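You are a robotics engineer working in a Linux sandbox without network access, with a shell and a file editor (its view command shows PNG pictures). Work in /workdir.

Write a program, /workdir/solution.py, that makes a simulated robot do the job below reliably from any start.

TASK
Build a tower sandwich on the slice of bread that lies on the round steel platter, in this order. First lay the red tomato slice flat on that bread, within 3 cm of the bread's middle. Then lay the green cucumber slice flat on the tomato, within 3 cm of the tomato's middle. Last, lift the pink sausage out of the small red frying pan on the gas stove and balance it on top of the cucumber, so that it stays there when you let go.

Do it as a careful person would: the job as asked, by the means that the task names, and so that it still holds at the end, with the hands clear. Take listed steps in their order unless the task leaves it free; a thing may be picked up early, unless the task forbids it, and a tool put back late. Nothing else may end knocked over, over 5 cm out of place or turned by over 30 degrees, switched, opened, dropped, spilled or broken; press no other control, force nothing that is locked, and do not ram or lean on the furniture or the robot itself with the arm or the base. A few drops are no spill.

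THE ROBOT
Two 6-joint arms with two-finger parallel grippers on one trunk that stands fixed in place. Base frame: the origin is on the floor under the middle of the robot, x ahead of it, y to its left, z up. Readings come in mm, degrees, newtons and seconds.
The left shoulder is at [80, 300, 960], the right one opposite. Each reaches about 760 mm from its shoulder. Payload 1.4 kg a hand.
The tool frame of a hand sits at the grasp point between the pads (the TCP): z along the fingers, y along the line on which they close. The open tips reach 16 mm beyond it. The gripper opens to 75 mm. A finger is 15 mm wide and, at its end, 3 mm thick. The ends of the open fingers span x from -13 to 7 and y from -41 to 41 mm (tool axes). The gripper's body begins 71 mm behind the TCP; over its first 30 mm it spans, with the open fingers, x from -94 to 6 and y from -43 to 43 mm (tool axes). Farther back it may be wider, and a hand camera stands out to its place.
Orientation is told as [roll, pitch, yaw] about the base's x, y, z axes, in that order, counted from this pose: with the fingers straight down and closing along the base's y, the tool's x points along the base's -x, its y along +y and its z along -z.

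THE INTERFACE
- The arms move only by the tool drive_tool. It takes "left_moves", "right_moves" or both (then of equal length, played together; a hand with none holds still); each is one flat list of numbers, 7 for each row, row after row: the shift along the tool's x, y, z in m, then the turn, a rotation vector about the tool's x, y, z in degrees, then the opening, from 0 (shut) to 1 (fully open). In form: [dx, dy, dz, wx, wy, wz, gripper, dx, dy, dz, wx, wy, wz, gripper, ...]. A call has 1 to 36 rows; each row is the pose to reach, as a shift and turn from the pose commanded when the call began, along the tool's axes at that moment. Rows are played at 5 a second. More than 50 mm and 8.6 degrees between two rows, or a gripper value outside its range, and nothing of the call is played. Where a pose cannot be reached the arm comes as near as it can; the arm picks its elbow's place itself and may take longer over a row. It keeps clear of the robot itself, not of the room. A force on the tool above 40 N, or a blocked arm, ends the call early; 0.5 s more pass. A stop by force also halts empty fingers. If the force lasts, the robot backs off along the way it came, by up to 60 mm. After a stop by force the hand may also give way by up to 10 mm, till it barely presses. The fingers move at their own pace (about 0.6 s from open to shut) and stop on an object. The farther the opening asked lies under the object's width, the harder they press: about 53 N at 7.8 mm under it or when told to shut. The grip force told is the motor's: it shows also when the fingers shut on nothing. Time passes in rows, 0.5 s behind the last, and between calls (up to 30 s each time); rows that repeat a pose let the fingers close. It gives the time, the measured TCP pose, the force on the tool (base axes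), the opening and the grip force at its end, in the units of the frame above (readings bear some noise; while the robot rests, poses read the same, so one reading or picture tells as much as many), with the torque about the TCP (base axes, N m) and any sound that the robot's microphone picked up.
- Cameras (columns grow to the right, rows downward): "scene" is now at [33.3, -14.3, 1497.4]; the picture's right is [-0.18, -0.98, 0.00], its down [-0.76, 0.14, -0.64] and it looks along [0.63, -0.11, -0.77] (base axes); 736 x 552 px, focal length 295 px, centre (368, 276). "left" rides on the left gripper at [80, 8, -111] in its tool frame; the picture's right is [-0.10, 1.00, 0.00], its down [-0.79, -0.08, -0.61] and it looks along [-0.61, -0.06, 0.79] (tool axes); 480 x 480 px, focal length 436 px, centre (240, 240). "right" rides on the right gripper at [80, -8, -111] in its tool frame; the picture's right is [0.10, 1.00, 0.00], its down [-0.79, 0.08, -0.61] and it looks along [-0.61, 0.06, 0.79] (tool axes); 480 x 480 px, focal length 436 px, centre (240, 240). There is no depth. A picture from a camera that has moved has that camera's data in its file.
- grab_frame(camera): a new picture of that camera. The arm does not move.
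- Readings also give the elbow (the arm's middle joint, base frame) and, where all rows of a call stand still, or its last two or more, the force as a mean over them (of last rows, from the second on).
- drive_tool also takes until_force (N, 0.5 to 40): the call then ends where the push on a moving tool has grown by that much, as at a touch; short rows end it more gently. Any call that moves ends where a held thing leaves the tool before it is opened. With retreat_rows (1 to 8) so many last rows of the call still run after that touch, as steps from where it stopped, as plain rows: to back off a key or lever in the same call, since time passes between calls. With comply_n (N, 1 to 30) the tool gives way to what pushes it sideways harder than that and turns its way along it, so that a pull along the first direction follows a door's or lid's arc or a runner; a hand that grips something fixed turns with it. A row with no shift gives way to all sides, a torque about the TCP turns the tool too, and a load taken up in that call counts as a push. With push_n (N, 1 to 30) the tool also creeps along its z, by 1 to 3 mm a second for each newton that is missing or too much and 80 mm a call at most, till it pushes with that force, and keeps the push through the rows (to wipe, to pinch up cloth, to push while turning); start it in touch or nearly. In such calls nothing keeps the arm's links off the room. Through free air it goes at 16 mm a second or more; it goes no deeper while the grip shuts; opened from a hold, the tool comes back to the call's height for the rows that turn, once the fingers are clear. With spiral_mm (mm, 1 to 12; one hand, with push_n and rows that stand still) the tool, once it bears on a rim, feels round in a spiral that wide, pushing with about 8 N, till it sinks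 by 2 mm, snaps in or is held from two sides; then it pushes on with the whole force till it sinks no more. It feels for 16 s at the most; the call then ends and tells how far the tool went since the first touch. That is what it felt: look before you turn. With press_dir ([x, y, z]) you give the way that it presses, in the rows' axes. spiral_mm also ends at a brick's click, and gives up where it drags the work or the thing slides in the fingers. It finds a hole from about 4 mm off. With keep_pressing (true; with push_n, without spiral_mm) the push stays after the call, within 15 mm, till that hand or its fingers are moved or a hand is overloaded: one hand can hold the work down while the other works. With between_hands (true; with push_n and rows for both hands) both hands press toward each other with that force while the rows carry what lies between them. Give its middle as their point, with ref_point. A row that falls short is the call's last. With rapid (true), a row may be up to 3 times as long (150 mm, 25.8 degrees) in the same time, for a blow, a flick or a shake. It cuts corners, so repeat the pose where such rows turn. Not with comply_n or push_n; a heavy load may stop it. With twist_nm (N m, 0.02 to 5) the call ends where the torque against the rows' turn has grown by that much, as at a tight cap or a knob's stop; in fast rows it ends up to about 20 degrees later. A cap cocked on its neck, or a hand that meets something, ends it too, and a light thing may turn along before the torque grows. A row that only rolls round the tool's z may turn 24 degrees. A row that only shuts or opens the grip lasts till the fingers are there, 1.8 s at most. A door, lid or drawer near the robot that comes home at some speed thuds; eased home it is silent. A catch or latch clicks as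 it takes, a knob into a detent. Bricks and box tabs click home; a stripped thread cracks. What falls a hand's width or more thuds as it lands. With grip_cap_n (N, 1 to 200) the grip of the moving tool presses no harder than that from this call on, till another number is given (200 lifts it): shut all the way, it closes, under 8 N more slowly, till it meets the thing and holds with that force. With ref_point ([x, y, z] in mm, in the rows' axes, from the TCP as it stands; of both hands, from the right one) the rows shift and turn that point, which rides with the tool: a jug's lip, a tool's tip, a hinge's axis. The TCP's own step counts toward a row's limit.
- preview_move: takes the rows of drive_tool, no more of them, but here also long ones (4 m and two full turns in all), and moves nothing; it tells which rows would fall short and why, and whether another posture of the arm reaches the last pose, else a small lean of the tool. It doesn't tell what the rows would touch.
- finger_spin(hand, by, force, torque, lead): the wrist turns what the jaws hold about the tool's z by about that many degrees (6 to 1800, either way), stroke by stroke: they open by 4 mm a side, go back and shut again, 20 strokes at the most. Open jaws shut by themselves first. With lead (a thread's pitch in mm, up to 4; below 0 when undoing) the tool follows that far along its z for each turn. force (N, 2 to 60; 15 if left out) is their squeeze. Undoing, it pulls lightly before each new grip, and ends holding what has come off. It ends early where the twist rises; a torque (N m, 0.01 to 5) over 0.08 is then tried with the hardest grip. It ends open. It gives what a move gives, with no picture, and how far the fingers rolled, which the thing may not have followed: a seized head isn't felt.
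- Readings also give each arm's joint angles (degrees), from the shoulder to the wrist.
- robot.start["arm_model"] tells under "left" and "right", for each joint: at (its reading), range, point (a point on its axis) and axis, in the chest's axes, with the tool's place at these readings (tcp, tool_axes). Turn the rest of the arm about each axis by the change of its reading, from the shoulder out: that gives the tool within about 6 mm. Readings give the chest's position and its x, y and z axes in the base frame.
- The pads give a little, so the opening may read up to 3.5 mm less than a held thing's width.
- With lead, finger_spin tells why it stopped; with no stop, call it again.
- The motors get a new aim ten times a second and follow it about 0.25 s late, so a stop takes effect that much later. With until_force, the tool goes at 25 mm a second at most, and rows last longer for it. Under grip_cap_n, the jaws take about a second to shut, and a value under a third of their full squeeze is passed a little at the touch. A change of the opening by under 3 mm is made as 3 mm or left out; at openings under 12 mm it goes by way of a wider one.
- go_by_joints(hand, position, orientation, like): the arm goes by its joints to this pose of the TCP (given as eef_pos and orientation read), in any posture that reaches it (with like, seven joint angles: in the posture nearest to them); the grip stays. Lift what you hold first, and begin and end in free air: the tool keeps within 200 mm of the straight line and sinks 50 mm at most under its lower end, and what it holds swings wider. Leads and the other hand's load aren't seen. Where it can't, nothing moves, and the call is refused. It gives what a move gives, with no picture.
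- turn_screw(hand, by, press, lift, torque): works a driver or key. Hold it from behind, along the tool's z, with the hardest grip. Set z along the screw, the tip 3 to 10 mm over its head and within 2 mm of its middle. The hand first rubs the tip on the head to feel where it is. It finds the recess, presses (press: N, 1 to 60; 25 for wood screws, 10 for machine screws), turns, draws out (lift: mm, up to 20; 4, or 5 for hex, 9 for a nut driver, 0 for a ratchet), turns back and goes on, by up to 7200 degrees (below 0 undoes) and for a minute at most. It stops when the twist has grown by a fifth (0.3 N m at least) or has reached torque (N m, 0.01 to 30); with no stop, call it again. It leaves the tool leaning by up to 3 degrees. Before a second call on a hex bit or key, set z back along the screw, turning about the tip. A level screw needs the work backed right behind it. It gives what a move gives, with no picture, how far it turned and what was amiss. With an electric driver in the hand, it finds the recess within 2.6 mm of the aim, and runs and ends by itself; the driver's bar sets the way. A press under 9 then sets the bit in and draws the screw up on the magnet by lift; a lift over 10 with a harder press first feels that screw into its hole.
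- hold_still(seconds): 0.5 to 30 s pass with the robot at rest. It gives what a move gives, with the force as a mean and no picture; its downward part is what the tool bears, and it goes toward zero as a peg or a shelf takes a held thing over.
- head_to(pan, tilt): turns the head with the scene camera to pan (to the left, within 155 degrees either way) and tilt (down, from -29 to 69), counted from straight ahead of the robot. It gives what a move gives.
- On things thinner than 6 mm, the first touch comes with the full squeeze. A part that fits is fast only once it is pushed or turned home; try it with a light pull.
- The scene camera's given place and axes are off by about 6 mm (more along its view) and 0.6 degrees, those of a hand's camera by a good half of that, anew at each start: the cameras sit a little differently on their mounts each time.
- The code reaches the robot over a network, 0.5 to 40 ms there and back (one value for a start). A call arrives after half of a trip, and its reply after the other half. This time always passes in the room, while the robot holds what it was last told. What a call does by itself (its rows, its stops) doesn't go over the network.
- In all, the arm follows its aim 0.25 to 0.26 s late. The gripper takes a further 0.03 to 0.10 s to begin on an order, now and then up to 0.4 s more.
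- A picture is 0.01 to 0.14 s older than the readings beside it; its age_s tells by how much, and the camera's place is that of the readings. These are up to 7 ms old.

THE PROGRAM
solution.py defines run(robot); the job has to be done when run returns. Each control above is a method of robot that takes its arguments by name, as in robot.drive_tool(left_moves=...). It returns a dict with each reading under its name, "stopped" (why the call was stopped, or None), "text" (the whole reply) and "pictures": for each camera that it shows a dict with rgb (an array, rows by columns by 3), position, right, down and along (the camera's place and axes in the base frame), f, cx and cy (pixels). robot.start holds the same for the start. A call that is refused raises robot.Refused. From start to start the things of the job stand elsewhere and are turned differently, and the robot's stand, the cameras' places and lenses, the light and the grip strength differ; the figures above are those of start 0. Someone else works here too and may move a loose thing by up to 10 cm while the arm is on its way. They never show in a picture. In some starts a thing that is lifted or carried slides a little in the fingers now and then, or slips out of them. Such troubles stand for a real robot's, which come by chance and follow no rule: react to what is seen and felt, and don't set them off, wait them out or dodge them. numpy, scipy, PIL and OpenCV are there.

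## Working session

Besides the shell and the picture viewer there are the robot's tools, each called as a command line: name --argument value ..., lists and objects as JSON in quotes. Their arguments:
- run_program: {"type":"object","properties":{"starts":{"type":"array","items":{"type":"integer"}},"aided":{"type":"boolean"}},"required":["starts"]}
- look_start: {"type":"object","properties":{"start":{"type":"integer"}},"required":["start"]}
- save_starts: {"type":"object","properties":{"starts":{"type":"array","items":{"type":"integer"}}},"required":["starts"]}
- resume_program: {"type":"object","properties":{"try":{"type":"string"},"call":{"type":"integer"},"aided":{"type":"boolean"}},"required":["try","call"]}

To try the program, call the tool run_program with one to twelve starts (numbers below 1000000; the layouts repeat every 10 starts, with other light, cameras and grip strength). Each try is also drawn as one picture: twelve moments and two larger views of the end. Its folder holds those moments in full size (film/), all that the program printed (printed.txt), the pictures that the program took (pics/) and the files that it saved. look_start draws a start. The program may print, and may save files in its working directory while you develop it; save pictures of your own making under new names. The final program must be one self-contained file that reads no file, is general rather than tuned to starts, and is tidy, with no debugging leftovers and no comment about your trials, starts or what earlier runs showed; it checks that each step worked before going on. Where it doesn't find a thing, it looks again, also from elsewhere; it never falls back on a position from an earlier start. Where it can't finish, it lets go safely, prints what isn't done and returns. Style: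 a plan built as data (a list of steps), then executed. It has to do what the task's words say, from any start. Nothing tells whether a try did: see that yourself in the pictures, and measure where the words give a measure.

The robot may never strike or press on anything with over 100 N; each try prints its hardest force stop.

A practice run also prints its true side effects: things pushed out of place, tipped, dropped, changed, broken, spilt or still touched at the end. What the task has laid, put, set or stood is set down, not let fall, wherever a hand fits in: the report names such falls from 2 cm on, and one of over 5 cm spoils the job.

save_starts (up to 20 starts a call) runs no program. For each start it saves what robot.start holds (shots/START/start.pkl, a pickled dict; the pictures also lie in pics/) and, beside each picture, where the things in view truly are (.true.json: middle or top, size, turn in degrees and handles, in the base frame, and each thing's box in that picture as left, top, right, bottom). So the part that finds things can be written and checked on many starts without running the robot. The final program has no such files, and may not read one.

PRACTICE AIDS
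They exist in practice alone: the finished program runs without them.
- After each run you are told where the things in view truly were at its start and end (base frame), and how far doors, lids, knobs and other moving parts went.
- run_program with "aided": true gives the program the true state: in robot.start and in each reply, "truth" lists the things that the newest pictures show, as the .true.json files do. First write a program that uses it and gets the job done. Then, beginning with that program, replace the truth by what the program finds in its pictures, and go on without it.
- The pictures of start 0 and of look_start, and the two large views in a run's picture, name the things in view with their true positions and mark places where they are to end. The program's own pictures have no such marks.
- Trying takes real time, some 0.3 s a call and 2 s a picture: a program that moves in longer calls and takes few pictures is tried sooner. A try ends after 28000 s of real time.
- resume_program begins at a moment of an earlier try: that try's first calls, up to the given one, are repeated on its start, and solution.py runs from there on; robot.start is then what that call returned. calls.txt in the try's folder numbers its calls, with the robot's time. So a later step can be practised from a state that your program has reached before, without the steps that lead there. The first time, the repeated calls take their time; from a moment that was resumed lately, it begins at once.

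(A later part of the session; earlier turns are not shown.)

```bash
cd /workdir/dev; cat p5_cook.py harness.py build.sh
```

```text
# ---------------------------------------------------------------- planning the hand's poses

def pinch_point(tilt):
    """The spot between the fingertips, in the tool frame, that belongs over a thing's middle."""
    return np.stack(np.broadcast_arrays(np.minimum(tilt / 6, 6.0), 0.0, 16.0), axis=-1)


def opening_for(kind):
    return min(kind.width + 28, FULL_OPENING)


def hovering(poses, kind):
    """Poses just clear of the thing, from which the fingers go down round it."""
    return raised(poses, 28 + kind.height, back=0.6)


def lowest_tip(poses, opening):
    """Height of the lowest corner of the fingertips."""
    tips = np.vstack([finger_corners(opening, side)[:2] for side in (-1, 1)])
    return on_hand(poses, tips)[..., 2].min(axis=-1)


def on_surface(place, height, yaw, tilt, lean, opening):
    """Poses with the pinch point over this place and the lower fingertip at this height."""
    poses = make_poses(place, yaw, tilt, lean)
    poses = shifted(poses, -(tool_axes(poses) @ pinch_point(poses[:, 4])[..., None])[..., 0])
    return raised(poses, height - lowest_tip(poses, opening)[:, None])


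def looking_at(place, yaw, tilt, lean, slant, distance):
    """Poses whose camera has this place `distance` away, `slant` degrees off the fingers' direction."""
    sight = HAND_CAMERA + distance[:, None] * heading(slant + 90)[..., [0, 2, 1]]
    poses = make_poses(place, yaw, tilt, lean)
    return shifted(poses, -(tool_axes(poses) @ sight[..., None])[..., 0])


class Planner:
    """Chooses poses and paths that the arm reaches and that keep clear of the kitchen."""

    def __init__(self, arm, kitchen):
        self.arm, self.kitchen = arm, kitchen

    def ranked(self, poses, cost, kind, opening, foot):
        """Indices of the workable poses for a thing that rests at the height `foot`, the best first."""
        kitchen, shape = self.kitchen, hand_shape(opening)
        room = np.minimum(kitchen.clearance(poses, shape, FOOD, floor=0),
                          kitchen.clearance(poses, shape[shape[:, 3] > 0], FOOD, floor=BOARD_TOP))
        indices = np.flatnonzero(room > 4)
        beneath = [other for other, seen in kitchen.things.items() if other is kind or seen.top < foot + 5]
        cost = cost + 2 * (18 - np.minimum(room, kitchen.clearance(poses, shape, beneath, floor=0))).clip(0)
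        if len(indices):
            both = np.vstack([poses[indices], hovering(poses[indices], kind)])
            easy, fair, possible = (self.arm.linkage.reaches(both, spare).reshape(2, -1).all(axis=0)
                                    for spare in (6, 4, 2))
            cost[indices] += 8 * ~easy + 16 * ~fair
            indices = indices[possible]
        return indices[np.argsort(cost[indices])]

    def grip(self, seen, goal, shunned=(), like=None):
        """A pose for taking the thing, such that the hand can lay it at `goal` as it lay.

        It is turned other than the grips in `shunned` where it can be, and much as `like` if given.
        """
        kind, natural = seen.kind, self.arm.azimuth(seen.middle)
        yaws, tilts, leans, shorts = natural + np.arange(-90, 91, 10), np.arange(0, 46, 3), [0], [0]
        if kind.rolls:
            yaws = natural + wrap(seen.yaw - natural, 180) + np.add.outer([-180, 0, 180], [-10, -5, 0, 5, 10]).ravel()
            yaws = yaws[np.abs(yaws - natural) < 110]
            tilts, leans, shorts = np.arange(0, 64, 3), [-16, -8, 0, 8, 16], [-4, 3, 10]
        yaw, tilt, lean, short = grid(yaws, tilts, leans, shorts)
        poses = on_surface(seen.middle - short[:, None] * heading(yaw), seen.foot, yaw, tilt, lean, opening_for(kind))
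        cost = (tilt + 0.05 * lean ** 2 + 0.12 * np.abs(yaw - natural) + 0.2 * (short + 4) ** 2
                + 0.04 * kind.rolls * wrap(yaw - seen.yaw, 180) ** 2)
        if like is not None:
            cost += np.abs(poses[:, 3:] - like[3:]) @ [1.0, 1.5, 1.0]
        for earlier in shunned:
            cost += 30 * (np.abs(wrap(yaw - earlier[3], 180)) < 35) * (not kind.rolls)
        hopeless = set()
        for pose in poses[self.ranked(poses, cost, kind, opening_for(kind), seen.foot)]:
            if tuple(pose[4:]) not in hopeless:
                with suppress(Trouble):
                    self.lay(kind, goal + 25 * heading(self.arm.azimuth(goal)), pose)
                    return pose
                hopeless.add(tuple(pose[4:]))
        raise Trouble(f"the hand has no way to take the {kind.name} where it lies")

    def lay(self, kind, goal, grip, leeway=0):
        """A pose for setting a thing down on `goal`, tilted at most `leeway` more than its `grip`."""
        turn, extra = grid(np.arange(-72, 73, 6), np.arange(0, leeway + 1, 3))
        poses = on_surface(goal, goal[2], self.arm.azimuth(goal) + turn, grip[4] + extra, grip[5], kind.width)
        order = self.ranked(poses, 0.4 * np.abs(turn) + 10 * extra, kind, kind.width + 20, goal[2])
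        if not len(order):
            raise Trouble(f"the hand has no way to lay the {kind.name} down")
        return poses[order[0]]

    def viewpoint(self, seen, yaw, balls):
        """A pose, turned by about this yaw, from which the hand camera sees the thing well."""
        turn, tilt, slant, distance = grid([-40, -20, 0, 20, 40], np.arange(0, 46, 5), [17, 22, 27],
                                           np.arange(210, 400, 30))
        poses = looking_at(seen.middle, yaw + turn, tilt, 0.0, slant, distance)
        cameras = on_hand(poses, HAND_CAMERA[None])[:, 0]
        outline = (seen.middle - cameras)[:, None] + seen.kind.half_length * heading(np.arange(0, 360, 45))
        outline = outline @ tool_axes(poses)
        fit = ((np.degrees(np.arctan2(-outline[..., 0], outline[..., 2])).min(axis=1) > 11.5)
               & (tilt + slant < 62) & (self.kitchen.clearance(poses, balls) > 18)
               & self.kitchen.in_sight(cameras, seen))
        if fit.any():
            fit[fit] = self.arm.linkage.reaches(poses[fit], 4)
        if not fit.any():
            raise Trouble(f"the hand camera has no view of the {seen.kind.name}")
        cost = distance + 3 * np.abs(tilt - 8) + 2 * np.abs(turn) - 2 * slant
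        return poses[fit][cost[fit].argmin()]

    def side_view(self, place):
        """A pose from which the left hand's camera sees this place from low down on its left."""
        yaw, distance = grid([-65, -75, -55, -85], np.array([320, 300, 345]))
        poses = looking_at(place, yaw, 41.0, 0.0, 21.0, distance)
        fit = self.arm.linkage.reaches(poses, 3) & (self.kitchen.clearance(poses, hand_shape(FULL_OPENING)) > 20)
        if not fit.any():
            raise Trouble("the left hand has no view of the sandwich")
        return poses[fit][0]

    def path(self, goal, balls):
        """A low way round the arm's foot to this pose, rising over whatever stands between."""
        arm, start = self.arm, self.arm.pose
        count = int(max(np.linalg.norm(goal[:3] - start[:3]) / 20, np.abs(goal[3:] - start[3:]).sum() / 6)) + 3
        share = np.linspace(0, 1, count)
        poses = np.linspace(start, goal, count)
        outward = heading(np.linspace(arm.azimuth(start), arm.azimuth(goal), count))
        radius = np.linspace(apart(start, arm.base), apart(goal, arm.base), count)
        ends = self.kitchen.clearance(np.array([start, goal]), balls) - 2
        margin = np.minimum(25, np.minimum(ends[0] + 6 * np.arange(count), ends[1] + 6 * np.arange(count)[::-1]))
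        rises = np.arange(0, 220, 7.0)
        bulge = np.minimum(1, 4 * np.minimum(share, 1 - share))
        slopes = 18 * np.abs(np.subtract.outer(np.arange(count), np.arange(count)))
        options = []
        for pull in (0, 25, 50, 80, 120, 180, -40, -80):
            poses[:, :2] = (arm.base + (radius - pull * bulge)[:, None] * outward)[:, :2]
            lifted = shifted(np.repeat(poses[:, None], len(rises), axis=1), rises[:, None] * UP)
            clear = self.kitchen.clearance(lifted.reshape(-1, 6), balls).reshape(count, -1) >= margin[:, None]
            rise = (rises[clear.argmax(axis=1)] - slopes).max(axis=1)
            path = shifted(poses, rise[:, None] * UP)
            if (self.kitchen.clearance(path, balls) >= margin - 3).all() and arm.linkage.reaches(path[1:-1], 1).all():
                toward_edge = max(0, min(start[0], goal[0]) - 25 - path[:, 0].min())
                options.append((rise.max() + 0.25 * abs(pull) + 2 * toward_edge, path))
                if rise.max() < 15:
                    break
        if not options:
            raise Trouble("the arm has no clear way to its goal")
        return [*min(options, key=lambda option: option[0])[1], goal]


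# ---------------------------------------------------------------- doing the job

def offset(view, upper, lower):
    """How far one thing is seen to lie off the middle of the other, taking it to rest on that one."""
    return apart(view.at_height(upper, lower.top + upper.kind.height / 2).middle, lower.middle)


@dataclass
class Load:
    """What the hand holds, how it was taken, and where its middle is in the tool frame."""
    kind: Kind
    grip: np.ndarray
    middle: np.ndarray

    def seen_at(self, pose):
        """Where the load should be when the hand has this pose."""
        return Sighting(self.kind, on_hand(pose, self.middle[None])[0], pose[3], spread=np.eye(3) * 5.0 ** 2)


class Cook:
    """The right hand does the work; the left one lends its camera for a view from the side."""
    HEAD_POSES = ((-18, 52), (-40, 60), (5, 45))
    SEARCH_AZIMUTHS = (-35, 0, 35)
    PARKED_RIGHT, PARKED_LEFT = -88, 68

    def __init__(self, robot):
        self.robot = robot
        self.arm, self.left_arm = Arm(robot, "right"), Arm(robot, "left")
        self.kitchen = Kitchen(self.arm.base)
        self.planner, self.left_planner = Planner(self.arm, self.kitchen), Planner(self.left_arm, self.kitchen)
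        self.things = self.kitchen.things
        self.load = self.watched = None
        self.done = set()
        self.failed_grips = []

    # ---- moving

    def outline(self):
        """Balls round the hand and what it holds."""
        if self.load is None:
            return hand_shape(self.arm.width)
        kind, grip = self.load.kind, self.load.grip
        surface = Rotation.from_rotvec(UP * np.radians(grip[3])).apply(kind.surface()[::5])
        held = self.load.middle + surface @ tool_axes(grip)
        return np.vstack([hand_shape(self.arm.width), np.c_[held, np.zeros(len(held))]])

    def travel(self, goal):
        lag = self.arm.aim - self.arm.pose
        path = self.planner.path(goal, self.outline())
        shares = np.linspace(1, 0, len(path))
        self.arm.drive(*[pose + share * lag for pose, share in zip(path, shares)][1:], rest=1)
        self.check_load()

    def park(self):
        """Takes the working hand up and out of the head camera's view."""
        arm = self.arm
        if arm.pose[2] < 990 or apart(arm.pose, arm.base) > 300:
            self.travel(arm.drawn_in(np.clip(arm.azimuth(arm.pose), -40, 30)))
        arm.swing(self.PARKED_RIGHT)

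    def move_left_hand(self, goal):
        self.kitchen.lookout = self.watched = None
        self.left_arm.drive(*self.left_planner.path(goal, hand_shape(FULL_OPENING))[1:], rest=1)

    def watch(self, place):
        """Has the left hand's camera on this place."""
        if self.watched is None or apart(self.watched, place) > 45:
            self.kitchen.lookout = None
            self.move_left_hand(self.left_planner.side_view(place))
            self.kitchen.lookout, self.watched = self.left_arm.pose, place

    def check_load(self):
        if self.load and not self.arm.holds():
            raise Trouble(f"the {self.load.kind.name} slipped out of the hand")

    # ---- looking

    def picture(self, camera):
        return View(self.robot.grab_frame(camera=camera)["pictures"][camera])

    def view_from(self, arm):
        view = self.picture(arm.side)
        for side in (-1, 1):
            view.hidden |= view.shadow_of(on_hand(arm.pose, finger_corners(arm.width, side)))
        return view

    def survey(self, step):
        """Finds what the step needs: with the head first, then with the hand from several sides."""
        wanted = [kind for kind in (*FOOD, JUG) if not (self.is_stacked(kind) and kind in self.things)]
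        needed = {BREAD, step.thing, step.base}

        def note(view, height_slack):
            for kind in list(wanted):
                seen = self.kitchen.recognise(view, kind, height_slack)
                if seen:
                    self.things[kind] = seen
                    wanted.remove(kind)
            return needed.issubset(self.things)

        self.park()
        for pan, tilt in self.HEAD_POSES:
            self.robot.head_to(pan=pan, tilt=tilt)
            if note(self.picture("scene"), 3):
                return
        self.move_left_hand(self.left_arm.drawn_in(self.PARKED_LEFT))
        for azimuth in self.SEARCH_AZIMUTHS:
            self.arm.swing(azimuth, tilt=8.0)
            if note(self.view_from(self.arm), 15):
                return self.park()
        raise Trouble("not found: " + ", ".join(kind.name for kind in needed.difference(self.things)))

    def is_stacked(self, kind):
        return kind is BREAD or any(step.thing is kind for step in self.done)

    def look_for(self, view, kind, slack, within):
        """The best sighting of a thing near where it was last seen, if there is one."""
        guess = self.things[kind].middle.copy()
        if self.is_stacked(kind):
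            guess[2] = stack_height(kind) - kind.height / 2
        return next(iter(view.find(kind, guess, slack, within, lying_on(kind))), None)

    def sight(self, view, kind, slack, within):
        """Looks for a thing with the working hand's camera, and notes where it is now."""
        seen = self.look_for(view, kind, slack, within)
        if seen:
            self.kitchen.note(view, seen)
        return seen

    def approach(self, target, yaw, needed):
        """Brings the hand camera near `target`, from one side or another, till it sees the needed kinds."""
        for turn in (0, 25):
            self.travel(self.planner.viewpoint(self.things[target], yaw + turn, self.outline()))
            view = self.view_from(self.arm)
            missing = [kind for kind in needed
                       if not self.sight(view, kind, (60, 15 if self.is_stacked(kind) else 60), 130)]
            if not missing:
                return view
        self.lose(missing)

    def lose(self, kinds):
        self.kitchen.misses += [self.things.pop(kind) for kind in kinds]
        self.done -= {step for step in PLAN if step.thing in kinds}
        raise Trouble(f"the {kinds[0].name} is not where it was seen")

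    # ---- taking and laying

    def pick_up(self, kind, goal):
        arm = self.arm
        arm.set_opening(opening_for(kind), rest=0)
        self.approach(kind, arm.azimuth(self.things[kind].middle), [kind])
        grip = self.planner.grip(self.things[kind], goal, self.failed_grips)
        self.failed_grips.append(grip)
        if grip[4] > STEEPEST_HOVER_VIEW:
            self.approach(kind, grip[3], [kind])
        else:
            self.travel(hovering(grip, kind))
            if not self.sight(self.view_from(arm), kind, (15, 30), 30):
                raise Trouble(f"the {kind.name} is no longer under the hand")
        seen = self.things[kind]
        grip = self.planner.grip(seen, goal, like=grip)
        if np.abs(hovering(grip, kind) - arm.pose).max() > 12:
            self.travel(hovering(grip, kind))
        beneath = [other for other in FOOD[:FOOD.index(kind)] if self.kitchen.lies_near(other, seen.middle, 1)]
        if BREAD in beneath:
            foot = BREAD_TOP + sum(layer.height for layer in beneath[1:])
            arm.ease_down(raised(grip, foot + 2 - seen.foot))
        else:
            arm.touch_down(grip)
            arm.drive(raised(arm.aim, (kind.pinched - arm.width) / 2 * abs(np.sin(np.radians(grip[5])))))
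        if not arm.pinch(kind):
            raise Trouble(f"the fingers did not close on the {kind.name}")
        middle = np.append(seen.middle[:2], lowest_tip(arm.pose, arm.width) + kind.height / 2)
        self.load = Load(kind, arm.pose, (middle - arm.pose[:3]) @ tool_axes(arm.pose) * [1, 0, 1])
        if not (self.kitchen.on_stove(middle) or self.kitchen.on_platter(middle)):
            self.kitchen.vacated.append(middle - UP * kind.height / 2)
        del self.things[kind]
        self.failed_grips.clear()
        self.lift(kind)
        self.check_load()

    def lift(self, kind):
        """Rises from a surface to where the hand may travel."""
        low = self.arm.aim
        self.arm.drive(raised(low, 22), raised(hovering(low, kind), 6), stride=10, rest=1)

    def hover_over(self, base):
        """Brings the load over `base`; returns the hand's turn, a gauge, and the base as seen from the side."""
        arm, load = self.arm, self.load
        for _ in range(3):
            pose = self.planner.lay(load.kind, self.top_of(base), load.grip, leeway=6)
            pose[:2] += (self.things[base].middle - load.seen_at(pose).middle)[:2]
            self.travel(raised(pose, HOVER_GAP, back=0.3))
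            gauge, side_view = Gauge(pose[:3]), self.view_from(self.left_arm)
            from_side = self.look_for(side_view, base, (60, 30), 130)
            self.gauge_from_side(gauge, side_view, from_side)
            self.gauge_from_above(gauge, base)
            shift = (gauge.position() - pose[:3]) * [1, 1, 0]
            self.things[base].middle = self.things[base].middle + shift
            if len(gauge.readings) == 3 and np.linalg.norm(shift) < 25:
                break
        if len(gauge.readings) == 1:
            self.lose([base])
        return pose[3:], gauge, from_side

    def gauge_from_side(self, gauge, view, base):
        held = view.find_held(self.load.seen_at(self.arm.pose), 60)
        if held and base:
            gauge.note("side", self.arm.pose, held, base)

    def gauge_from_above(self, gauge, base):
        view, expected = self.view_from(self.arm), self.load.seen_at(self.arm.pose)
        seen = self.look_for(view, base, (40, 20), 60)
        if seen:
            held = view.find_held(expected, 14) or expected
            gauge.note("above", self.arm.pose, replace(held, middle=(held.middle + expected.middle) / 2), seen)

    def check_base(self, base):
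        """Makes sure that `base` has not left the layer beneath it."""
        for step in [step for step in self.done if step.thing is base]:
            view = self.view_from(self.arm)
            upper, lower = (self.look_for(view, kind, (60, 20), 130) for kind in (base, step.base))
            if upper and lower and offset(view, upper, lower) > step.tolerance + 8:
                self.done.discard(step)
                raise Trouble(f"the {base.name} has left the {step.base.name}")

    def lay(self, step):
        """Lines the load up just over the middle of its base, and lets it go without pressing on anything."""
        base = step.base
        turn, gauge, from_side = self.hover_over(base)
        self.check_base(base)
        for _ in range(3):
            before = gauge.position()
            self.arm.ease_down(np.append(before + UP * LOOKING_GAP, turn))
            self.gauge_from_side(gauge, self.view_from(self.left_arm), from_side)
            self.gauge_from_above(gauge, base)
            if np.linalg.norm(gauge.position() - before) < 5:
                break
        # A round thing tips forward and rolls toward the lower finger as it is let go.
        allowance = step.thing.rolls * (0.35 * turn[2] * heading(turn[0] + 90) - 3 * heading(turn[0]))
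        self.set_down(np.append(gauge.position() + allowance + UP * step.gap, turn))

    def put_aside(self):
        """Sets the load down where it was taken or, if that was on the platter, on a free spot."""
        kind, pose = self.load.kind, self.load.grip
        if self.kitchen.on_platter(pose):
            pose = self.planner.lay(kind, self.kitchen.free_spot(), pose, leeway=6)
        self.travel(hovering(pose, kind))
        self.set_down(raised(pose, RETURN_GAP))

    def set_down(self, pose):
        """Lowers the load to this pose, lets go and rises."""
        arm, load = self.arm, self.load
        arm.ease_down(pose)
        self.check_load()
        self.things[load.kind], self.load = load.seen_at(arm.pose), None
        arm.set_opening(load.kind.width + 6, rest=4)
        arm.set_opening(load.kind.width + 18)
        self.lift(load.kind)

    def inspect(self, step, yaw):
        """Whether the step's thing is seen to lie on its base; earlier steps are checked again."""
        self.arm.set_opening(FULL_OPENING, rest=0)
        view = self.approach(BREAD, yaw, [step.thing, step.base])
        upper, lower = self.things[step.thing], self.things[step.base]
        for earlier in PLAN[PLAN.index(step)::-1]:
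            if earlier is not step:
                upper, lower = lower, self.sight(view, earlier.base, (30, 15), 70)
            if upper and lower:
                lies_right = offset(view, upper, lower) <= earlier.tolerance
                (self.done.add if lies_right else self.done.discard)(earlier)
        return step in self.done

    def top_of(self, kind):
        return np.append(self.things[kind].middle[:2], stack_height(kind))

    def carry_out(self, step):
        self.done &= set(PLAN[:PLAN.index(step)])
        self.survey(step)
        goal = self.top_of(step.base)
        self.watch(goal)
        if apart(self.things[step.thing].middle, goal) < 45 and self.inspect(step, self.arm.azimuth(goal)):
            return
        for kind in lying_on(step.thing)[::-1]:
            if any(self.kitchen.lies_near(kind, place, step.thing.radius)
                   for place in (goal, self.things[step.thing].middle) if self.kitchen.on_platter(place)):
                self.pick_up(kind, self.kitchen.free_spot())
                self.put_aside()
        self.pick_up(step.thing, goal)
        self.lay(step)
        if not self.inspect(step, self.arm.pose[3]):
            raise Trouble(f"the {step.thing.name} is not in its place on the {step.base.name}")

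    def let_go(self):
        """Puts back what the hand still holds, and lifts the open hand off whatever it touches."""
        arm = self.arm
        with suppress(Trouble, self.robot.Refused):
            arm.drive(arm.aim, rest=2)
            self.check_load()
            if self.load:
                return self.put_aside()
        self.load = None
        with suppress(Trouble, self.robot.Refused):
            arm.set_opening(max(arm.opening, arm.width + 18))
            room = self.kitchen.clearance(arm.pose[None], self.outline(), floor=BOARD_TOP)[0]
            if room < 15 or self.kitchen.in_pan(arm.pose):
                arm.drive(raised(arm.aim, 30, back=0.45), stride=10)


def run(robot):
    cook = Cook(robot)
    cook.left_arm.swing(cook.PARKED_LEFT)
    for _ in range(MOST_TRIES):
        step = next((step for step in PLAN if step not in cook.done), None)
        if step is None:
            break
        try:
            cook.carry_out(step)
            print(f"The {step.thing.name} lies on the {step.base.name}.")
        except (Trouble, robot.Refused) as trouble:
            print(f"Trouble with the {step.thing.name}: {trouble}.")
            cook.let_go()
    with suppress(Trouble, robot.Refused):
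        cook.park()
    for step in PLAN:
        if step not in cook.done:
            print(f"Not done: the {step.thing.name} does not lie on the {step.base.name}.")


# ======== development harness
import pickle, traceback
np.set_printoptions(suppress=True, precision=1, linewidth=200)
_run = run
LOG = []; TRUTH = {}; DBG = open('debug.txt', 'w')
def dbg(*a): print(*a, file=DBG, flush=True)
NAMES = {'slice of tomato': TOMATO, 'slice of cucumber': CUCUMBER, 'sausage': SAUSAGE, 'slice of bread': BREAD}
class Spy:
    def __init__(s, r): s.r = r; s.start = r.start; s.Refused = r.Refused; s.n = 0
    def __getattr__(s, name):
        def call(**kw):
            out = getattr(s.r, name)(**kw); s.n += 1
            for t in out.get('truth') or []:
                if t['name'] in NAMES and not ('bread' in t['name'] and (t['centre'][2] > 900 or t['centre'][1] > 200)):
                    TRUTH[NAMES[t['name']]] = np.array(t['centre'])
            LOG.append(dict(out, call=name, n=s.n))
            if name == 'grab_frame': dbg(f'#{s.n} pic', kw['camera'])
            if name == 'drive_tool':
                s.last = out
                if out['stopped'] or 'reach' in out['text'] or 'short' in out['text'] or 'other arm' in out['text'] or 'sound' in out['text']: dbg(f'#{s.n} !!', out['stopped'], [l for l in out['text'].split('\n') if 'reach' in l or 'short' in l or 'other arm' in l or 'sound' in l])
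            return out
        return call
def _wrap(cls, name, show):
    f = getattr(cls, name)
    def g(self, *a, **k):
        try: out = f(self, *a, **k)
        except Trouble as e: dbg(name, 'TROUBLE', e); raise
        show(self, out, *a, **k); return out
    setattr(cls, name, g)
def _seen(s): return None if s is None else f'{s.middle} y{s.yaw:.0f} m{s.match:.2f} err{s.middle - TRUTH[s.kind] if s.kind in TRUTH else ""}'
_wrap(Arm, 'drive', lambda s, o, *a, **k: s.side == 'right' and dbg(f'  #{s.robot.n} t{s.robot.last["t"]:.0f} at', s.pose, 'lag', (s.pose - s.aim)[:3], 'w', s.width, 'F', s.robot.last['right_ft_force'], s.robot.last['right_gripper_force']))
_wrap(Kitchen, 'recognise', lambda s, o, v, kind, *a: dbg('recognise', kind.name, _seen(o)))
_wrap(Cook, 'sight', lambda s, o, v, kind, *a: dbg('sight', kind.name, _seen(o)))
_wrap(Planner, 'grip', lambda s, o, *a, **k: dbg('GRIP', o))
_wrap(Planner, 'viewpoint', lambda s, o, *a: dbg('VIEW', o))
_wrap(Planner, 'path', lambda s, o, *a: dbg('PATH', len(o), 'zmax', max(p[2] for p in o).round()))
def _gauge(s, o, cam, hand, held, base):
    B = np.array([heading(hand[3]), heading(hand[3] + 90), UP]); rest = {TOMATO: 10.5, CUCUMBER: 7, SAUSAGE: 13.5}[held.kind]
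    true = hand[:3] + TRUTH[base.kind] + UP * rest - TRUTH[held.kind]
    dbg('GAUGE', held.kind.name[:3], cam, f'gap{hand[2] - true[2]:.0f} m{held.match:.1f}/{base.match:.1f}', 'this', B @ (s.readings[cam][0] - true), 'all', B @ (s.position() - true))
_wrap(Gauge, 'note', _gauge)
_wrap(Arm, 'pinch', lambda s, o, k: dbg('PINCH', k.name[:3], o, s.width, s.squeeze, 'moved', TRUTH[k] - LASTDOWN.get(k, 0)))
LASTDOWN = {}; GA = []
def _ga(cam):
    def f(s, o, gauge, *a):
        GA.append(dict(cam=cam, n=s.robot.n, load=(s.load.kind.name, s.load.grip, s.load.middle), pose=s.arm.pose, width=s.arm.width, left=s.left_arm.pose, things={k.name: v.middle.copy() for k, v in s.things.items()}, truth={k.name: v for k, v in TRUTH.items()}, gauge=id(gauge), guess=gauge.readings['guess'][0]))
        pickle.dump(GA, open('ga.pkl', 'wb'))
    return f
_wrap(Cook, 'gauge_from_side', _ga('side')); _wrap(Cook, 'gauge_from_above', _ga('above'))
_wrap(Kitchen, 'note', lambda s, o, v, seen: s.in_pan(seen.middle) and dbg('PAN', s.pan - seen.middle))
def _down(s, o, p, *a, **k):
    LASTDOWN.update(TRUTH)
    dbg('DOWN', s.pose, 'off', (s.pose - p)[:3], f'press {o*1:.1f} tip {lowest_tip(s.pose, s.width):.1f}', {k.name[:3]: v.tolist() for k, v in TRUTH.items() if apart(v, s.pose) < 70})
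_wrap(Arm, 'descend', _down)
_wrap(Cook, 'inspect', lambda s, o, st, *a: dbg('INSPECT', st.thing.name, o, {k.name[:3]: v.tolist() for k, v in TRUTH.items() if apart(v, TRUTH.get(BREAD, v)) < 130}))
_offset = offset
def offset(view, upper, lower):
    o = _offset(view, upper, lower); dbg('OFFSET', upper.kind.name[:3], f'{o:.0f} true {apart(TRUTH[upper.kind], TRUTH[lower.kind]):.0f} dz {TRUTH[upper.kind][2] - TRUTH[lower.kind][2]:.0f} m {upper.match:.1f} {lower.match:.1f}'); return o
def run(robot):
    spy = Spy(robot)
    try: _run(spy)
    except Exception: traceback.print_exc(); dbg(traceback.format_exc())
    pickle.dump([robot.start] + LOG, open('log.pkl', 'wb'))
#!/bin/sh
cd /workdir/dev
cat p1_things.py p2_vision.py p3_arm.py p4_kitchen.py p5_cook.py > ../solution.py
[ "$1" = final ] || cat harness.py >> ../solution.py
python3 -c "import ast;ast.parse(open('../solution.py').read())"; wc -l ../solution.py
```

```bash
cd /workdir; ls; ls runs | tail -20; for s in 200 205 206 207 208; do echo == $s; cat runs/027_start$s/printed.txt; ls runs/027_start$s/pics | grep png | tr '\n' ' '; done; cat dev/t_plan.py dev/sheet.py dev/pics.py dev/data.py; ls shots
```

```text
dev
pics
runs
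shots
solution.py
start0
view
023_start120
024_start111
024_start119
025_start119
026_start114
026_start115
026_start118
026_start120
026_start122
026_start127
027_start200
027_start201
027_start202
027_start203
027_start204
027_start205
027_start206
027_start207
027_start208
027_start209
== 200
Trouble with the tomato slice: the tomato slice slipped out of the hand.
The tomato slice lies on the bread.
The cucumber slice lies on the tomato slice.
The sausage lies on the cucumber slice.
000_left.png 000_right.png 000_scene.png 005_scene.png 007_scene.png 009_scene.png 012_right.png 020_right.png 022_right.png 056_scene.png 058_scene.png 060_scene.png 064_right.png 072_right.png 074_right.png 095_left.png 096_right.png 104_left.png 105_right.png 115_right.png 120_scene.png 124_right.png 126_right.png 148_left.png 149_right.png 150_right.png 155_left.png 156_right.png 167_right.png 172_scene.png 175_right.png 178_right.png 201_left.png 202_right.png 203_right.png 212_left.png 213_right.png 225_right.png == 205
The tomato slice lies on the bread.
The cucumber slice lies on the tomato slice.
Trouble with the sausage: the hand camera has no view of the sausage.
Trouble with the sausage: the hand camera has no view of the sausage.
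Trouble with the sausage: the hand camera has no view of the sausage.
Trouble with the sausage: the hand camera has no view of the sausage.
Trouble with the sausage: the hand camera has no view of the sausage.
Trouble with the sausage: the hand camera has no view of the sausage.
Trouble with the sausage: the hand camera has no view of the sausage.
Trouble with the sausage: the hand camera has no view of the sausage.
Trouble with the sausage: the hand camera has no view of the sausage.
Trouble with the sausage: the hand camera has no view of the sausage.
Not done: the sausage does not lie on the cucumber slice.
000_left.png 000_right.png 000_scene.png 005_scene.png 011_right.png 013_right.png 038_left.png 039_right.png 041_left.png 042_right.png 048_left.png 049_right.png 060_right.png 065_scene.png 069_right.png 071_right.png 094_left.png 095_right.png 096_right.png 107_left.png 108_right.png 117_right.png 122_scene.png 129_scene.png 136_scene.png 142_scene.png 148_scene.png 154_scene.png 160_scene.png 166_scene.png 172_scene.png 178_scene.png == 206
The tomato slice lies on the bread.
The cucumber slice lies on the tomato slice.
Trouble with the sausage: the cucumber slice is not where it was seen.
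Trouble with the cucumber slice: not found: cucumber slice.
Trouble with the cucumber slice: not found: cucumber slice.
Trouble with the cucumber slice: not found: cucumber slice.
Trouble with the cucumber slice: not found: cucumber slice.
Trouble with the cucumber slice: not found: cucumber slice.
Trouble with the cucumber slice: not found: cucumber slice.
Trouble with the cucumber slice: not found: cucumber slice.
Trouble with the cucumber slice: not found: cucumber slice.
Trouble with the cucumber slice: not found: cucumber slice.
Not done: the cucumber slice does not lie on the tomato slice.
Not done: the sausage does not lie on the cucumber slice.
000_left.png 000_right.png 000_scene.png 005_scene.png 011_right.png 013_right.png 040_left.png 041_right.png 048_left.png 049_right.png 063_right.png 068_scene.png 072_right.png 074_right.png 094_left.png 095_right.png 096_right.png 105_left.png 106_right.png 117_right.png 122_scene.png 126_right.png 128_right.png 151_left.png 152_right.png 153_right.png 160_left.png 161_right.png 173_right.png 176_right.png 183_scene.png 185_scene.png 187_scene.png 190_right.png 193_right.png 195_right.png 200_scene.png 202_scene.png 204_scene.png 207_right.png 209_right.png 211_right.png 217_scene.png 219_scene.png 221_scene.png 224_right.png 226_right.png 228_right.png 234_scene.png 236_scene.png 238_scene.png 241_right.png 243_right.png 245_right.png 251_scene.png 253_scene.png 255_scene.png 258_right.png 260_right.png 262_right.png 268_scene.png 270_scene.png 272_scene.png 275_right.png 277_right.png 279_right.png 285_scene.png 287_scene.png 289_scene.png 292_right.png 294_right.png 296_right.png 302_scene.png 304_scene.png 306_scene.png 309_right.png 311_right.png 313_right.png 318_scene.png 320_scene.png 322_scene.png 325_right.png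 327_right.png 329_right.png == 207
Trouble with the tomato slice: the left hand has no view of the sandwich.
Trouble with the tomato slice: the left hand has no view of the sandwich.
Trouble with the tomato slice: the left hand has no view of the sandwich.
Trouble with the tomato slice: the left hand has no view of the sandwich.
Trouble with the tomato slice: the left hand has no view of the sandwich.
Trouble with the tomato slice: the left hand has no view of the sandwich.
Trouble with the tomato slice: the left hand has no view of the sandwich.
Trouble with the tomato slice: the left hand has no view of the sandwich.
Trouble with the tomato slice: the left hand has no view of the sandwich.
Trouble with the tomato slice: the left hand has no view of the sandwich.
Trouble with the tomato slice: the left hand has no view of the sandwich.
Trouble with the tomato slice: the left hand has no view of the sandwich.
Not done: the tomato slice does not lie on the bread.
Not done: the cucumber slice does not lie on the tomato slice.
Not done: the sausage does not lie on the cucumber slice.
000_left.png 000_right.png 000_scene.png 005_scene.png 007_scene.png 013_scene.png 019_scene.png 025_scene.png 031_scene.png 037_scene.png 043_scene.png 049_scene.png 055_scene.png 061_scene.png 067_scene.png 073_scene.png == 208
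Trouble with the tomato slice: stopped in row 1 (right hand): the held thing left the tool.
The tomato slice lies on the bread.
The cucumber slice lies on the tomato slice.
The sausage lies on the cucumber slice.
000_left.png 000_right.png 000_scene.png 005_scene.png 010_right.png 013_right.png 056_scene.png 060_right.png 062_right.png 090_left.png 091_right.png 101_left.png 102_right.png 112_right.png 117_scene.png 121_right.png 123_right.png 148_left.png 149_right.png 150_right.png 155_left.png 156_right.png 168_right.png 173_scene.png 176_right.png 179_right.png 202_left.png 203_right.png 204_right.png 206_left.png 207_right.png 221_right.png import pickle,time,sys
exec(''.join(open(f).read() for f in ('p1_things.py','p2_vision.py','p3_arm.py','p4_kitchen.py','p5_cook.py')))
np.set_printoptions(suppress=True,precision=0,linewidth=220)
class R: pass
TOM=[(410,-439),(452,-552),(363,-488),(360,-377),(491,-456),(412,-505),(381,-441),(473,-439),(224,-364),(343,-414)]
OFF=[(0,0),(0,0),(-100,0),(-100,0),(0,50),(0,0),(-50,50),(-50,50),(-150,50),(-100,0)]
def world(s,err=(0,0,0)):
    r=R(); r.start=pickle.load(open(f'../shots/{s}/start.pkl','rb')); c=Cook(r); o=np.array([*OFF[s%10],0.]); K=c.kitchen
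    K.platter=o+[468,-25,837]; K.stove=o+[728,-328,930]; K.pan=K.stove+err; K.handle_yaw=173
    for k,p,y in((BREAD,o+[468,-27,829],0),(TOMATO,np.array([*TOM[s%10],804.]),0),(CUCUMBER,o+[420,-220,817],0),(SAUSAGE,o+[738,-348,903]+err,-41),(JUG,o+[452,-680,862],0)): c.things[k]=Sighting(k,p,y)
    l=c.left_arm; l.pose=l.aim=l.drawn_in(68.); g=c.left_planner.side_view(c.top_of(BREAD)); c.left_planner.path(g,hand_shape(75)); K.lookout=g
    return c
def sim(c,verbose=True):
    P=c.planner; a=c.arm
    def go(g):
        p=P.path(g,c.outline()); a.pose=a.aim=g; return f'{max(q[2] for q in p):.0f}'
    for st in PLAN:
        t0=time.time(); a.pose=a.aim=a.drawn_in(-88.); a.width=opening_for(st.thing); o=[]; goal=c.top_of(st.base); seen=c.things[st.thing]
        try:
            v=P.viewpoint(seen,a.azimuth(seen.middle),c.outline()); o+=['view',v[3:5],go(v)]
            g=P.grip(seen,goal); o+=['grip',g,go(hovering(g,st.thing))]; g=P.grip(seen,goal,like=g)
            c.load=Load(st.thing,g,(seen.middle-g[:3])@tool_axes(g),st.thing.width); del c.things[st.thing]; a.width=st.thing.pinched
            l=P.lay(st.thing,goal,g,6); o+=['lay',l[3:].round(),go(hovering(l,st.thing))]
            c.load=None; c.things[st.thing]=Sighting(st.thing,goal+UP*st.thing.height/2,l[3]); a.width=75
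            v=P.viewpoint(c.things[BREAD],l[3],c.outline()); o+=['insp',v[2:5],go(v)]
            go(a.drawn_in(np.clip(a.azimuth(a.pose),-40,30)))
        except Trouble as e:
            o+=['TROUBLE',e]; c.load=None; c.things[st.thing]=Sighting(st.thing,goal+UP*st.thing.height/2,0)
        if verbose or 'TROUBLE' in [x for x in o if isinstance(x,str)]: print(st.thing.name[:3],*o,f'{time.time()-t0:.1f}s')
if __name__=='__main__':
  for s in (0,1,2,4,7,8): c=world(s); print('layout',s,'left',c.kitchen.lookout); sim(c)
import sys,glob
from PIL import Image, ImageDraw
def sheet(files,out,cols=4,size=None):
    ims=[Image.open(f).convert('RGB') for f in files]
    if size: ims=[im.resize((size,int(size*im.height/im.width))) for im in ims]
    w=max(i.width for i in ims); h=max(i.height for i in ims)
    S=Image.new('RGB',(w*cols,h*((len(ims)+cols-1)//cols)))
    for k,(im,f) in enumerate(zip(ims,files)):
        ImageDraw.Draw(im).text((3,3),'/'.join(f.split('/')[-3:]).replace('/pics',''),fill=(255,255,0))
        S.paste(im,((k%cols)*w,(k//cols)*h))
    S.save(out)
if __name__=='__main__':
    sheet(sys.argv[4:],sys.argv[1],int(sys.argv[2]),int(sys.argv[3]) or None)
# usage: pics.py run_dir out cols size n1 n2 ...   (call numbers as in debug.txt; a-b = range)
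import sys,pickle,numpy as np
from PIL import Image,ImageDraw
def get(run,sel):
    L=pickle.load(open(f'/workdir/runs/{run}/log.pkl','rb'))[1:]; out=[]
    for r in L:
        if r['call']=='grab_frame' and any(a<=r['n']<=b for a,b in sel):
            for c,p in r['pictures'].items(): out.append((f"{run[-9:]} #{r['n']}",p['rgb']))
    return out
def sheet(items,cols,size,out='/workdir/view/a.png'):
    S=Image.new('RGB',(size*cols,size*((len(items)+cols-1)//cols)))
    for k,(t,a) in enumerate(items):
        im=Image.fromarray(a); im=im.resize((size,size*im.height//im.width)); ImageDraw.Draw(im).text((3,3),t,fill=(255,255,0)); S.paste(im,(k%cols*size,k//cols*size))
    S.save(out)
if __name__=='__main__':
    sel=[(int(x.split('-')[0]),int(x.split('-')[-1])) for x in sys.argv[4:]]
    sheet(get(sys.argv[1],sel),int(sys.argv[2]),int(sys.argv[3]))
import pickle,glob,sys
exec(''.join(open(f'/workdir/dev/{f}').read() for f in ('p1_things.py','p2_vision.py','p3_arm.py')))
np.set_printoptions(suppress=True,precision=1,linewidth=200)
K={'bread':BREAD,'tomato':TOMATO,'cucumber':CUCUMBER,'sausage':SAUSAGE}
def T(o): return {t['name'].split()[-1]:t for t in o.get('truth') or [] if t['name'].split()[-1] in K and not('bread' in t['name'] and (t['centre'][2]>900 or t['centre'][1]>200))}
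def pose(r,side):
    y,l,p=Rotation.from_euler('xyz',r[side+'_orientation'],degrees=True).as_euler('ZXY',degrees=True); return np.array([*r[side+'_eef_pos'],y,-p,l])
def frames(*pats):
    for d in sorted(sum([glob.glob(f'/workdir/runs/{p}*/log.pkl') for p in pats],[])):
        L=pickle.load(open(d,'rb')); last=L[0]; prev=None
        for r in L[1:]:
            if r['call']!='grab_frame':
                if 'right_eef_pos' in r: last=r
                continue
            for cam,p in r['pictures'].items():
                v=View(p); ps=None
                if cam!='scene':
                    ps=pose(last,cam)
                    for side in(-1,1): v.hidden|=v.shadow_of(on_hand(ps,finger_corners(last[cam+'_width'],side)))
                tr={k:np.array(t['centre'])+(UP*5 if k=='bread' else 0) for k,t in T(r).items()}
                yield dict(run=d.split('/')[-2],n=r['n'],cam=cam,view=v,truth=tr,full=T(r),last=last,pose=ps,rgb=p['rgb'])
0
1
10
11
12
13
14
15
16
17
18
19
2
3
4
5
6
7
8
9
```

```bash
cd /workdir; python3 dev/sheet.py view/a.png 2 736 runs/027_start207/pics/005_scene.png runs/027_start207/pics/007_scene.png runs/027_start205/pics/122_scene.png runs/027_start206/pics/183_scene.png;  python3 dev/sheet.py view/b.png 3 480 runs/027_start206/pics/{161_right,173_right,176_right,160_left,190_right,193_right}.png; cat runs/027_start207/pics/005_scene.json; head -c 1500 runs/027_start207/calls.txt; ls runs/027_start207
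```

```text
{"position": [29.0, -24.2, 1494.9], "right": [-0.3074, -0.9516, 0.0], "down": [-0.7494, 0.2421, -0.6162], "along": [0.5864, -0.1894, -0.7876], "f": 361.6, "cx": 368.0, "cy": 276.0, "age_s": 0.114}1 5.0 s drive_tool
2 9.5 s drive_tool
3 10.8 s head_to
4 10.8 s grab_frame
5 12.9 s head_to
6 12.9 s grab_frame
7 14.7 s drive_tool
8 15.8 s drive_tool
9 18.4 s drive_tool
10 19.6 s head_to
11 19.7 s grab_frame
12 21.4 s drive_tool
13 22.5 s drive_tool
14 25.1 s drive_tool
15 26.1 s head_to
16 26.2 s grab_frame
17 27.7 s drive_tool
18 28.9 s drive_tool
19 31.4 s drive_tool
20 32.5 s head_to
21 32.5 s grab_frame
22 34.1 s drive_tool
23 35.3 s drive_tool
24 37.9 s drive_tool
25 38.9 s head_to
26 38.9 s grab_frame
27 40.6 s drive_tool
28 41.8 s drive_tool
29 44.3 s drive_tool
30 45.4 s head_to
31 45.4 s grab_frame
32 47.0 s drive_tool
33 48.1 s drive_tool
34 50.7 s drive_tool
35 51.7 s head_to
36 51.8 s grab_frame
37 53.5 s drive_tool
38 54.6 s drive_tool
39 57.2 s drive_tool
40 58.2 s head_to
41 58.2 s grab_frame
42 59.8 s drive_tool
43 61.0 s drive_tool
44 63.5 s drive_tool
45 64.6 s head_to
46 64.6 s grab_frame
47 66.3 s drive_tool
48 67.5 s drive_tool
49 70.0 s drive_tool
50 71.0 s head_to
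51 71.1 s grab_frame
52 72.8 s drive_tool
53 73.9 s drive_tool
54 76.5 s drive_tool
55 77.5 s head_to
56 77.6 s grab_frame
57 79.2 s drive_tool
58 80.3 s drive_tool
59 82.9 s drive_tool
60 83.9 s head_to
61 83.9 s grab_frame
62 85.5 s drive_tool
63 86.7 s drive_tool
64 89.2 s drive_tool
calls.txt
film
film.png
pics
printed.txt
solution.py
```

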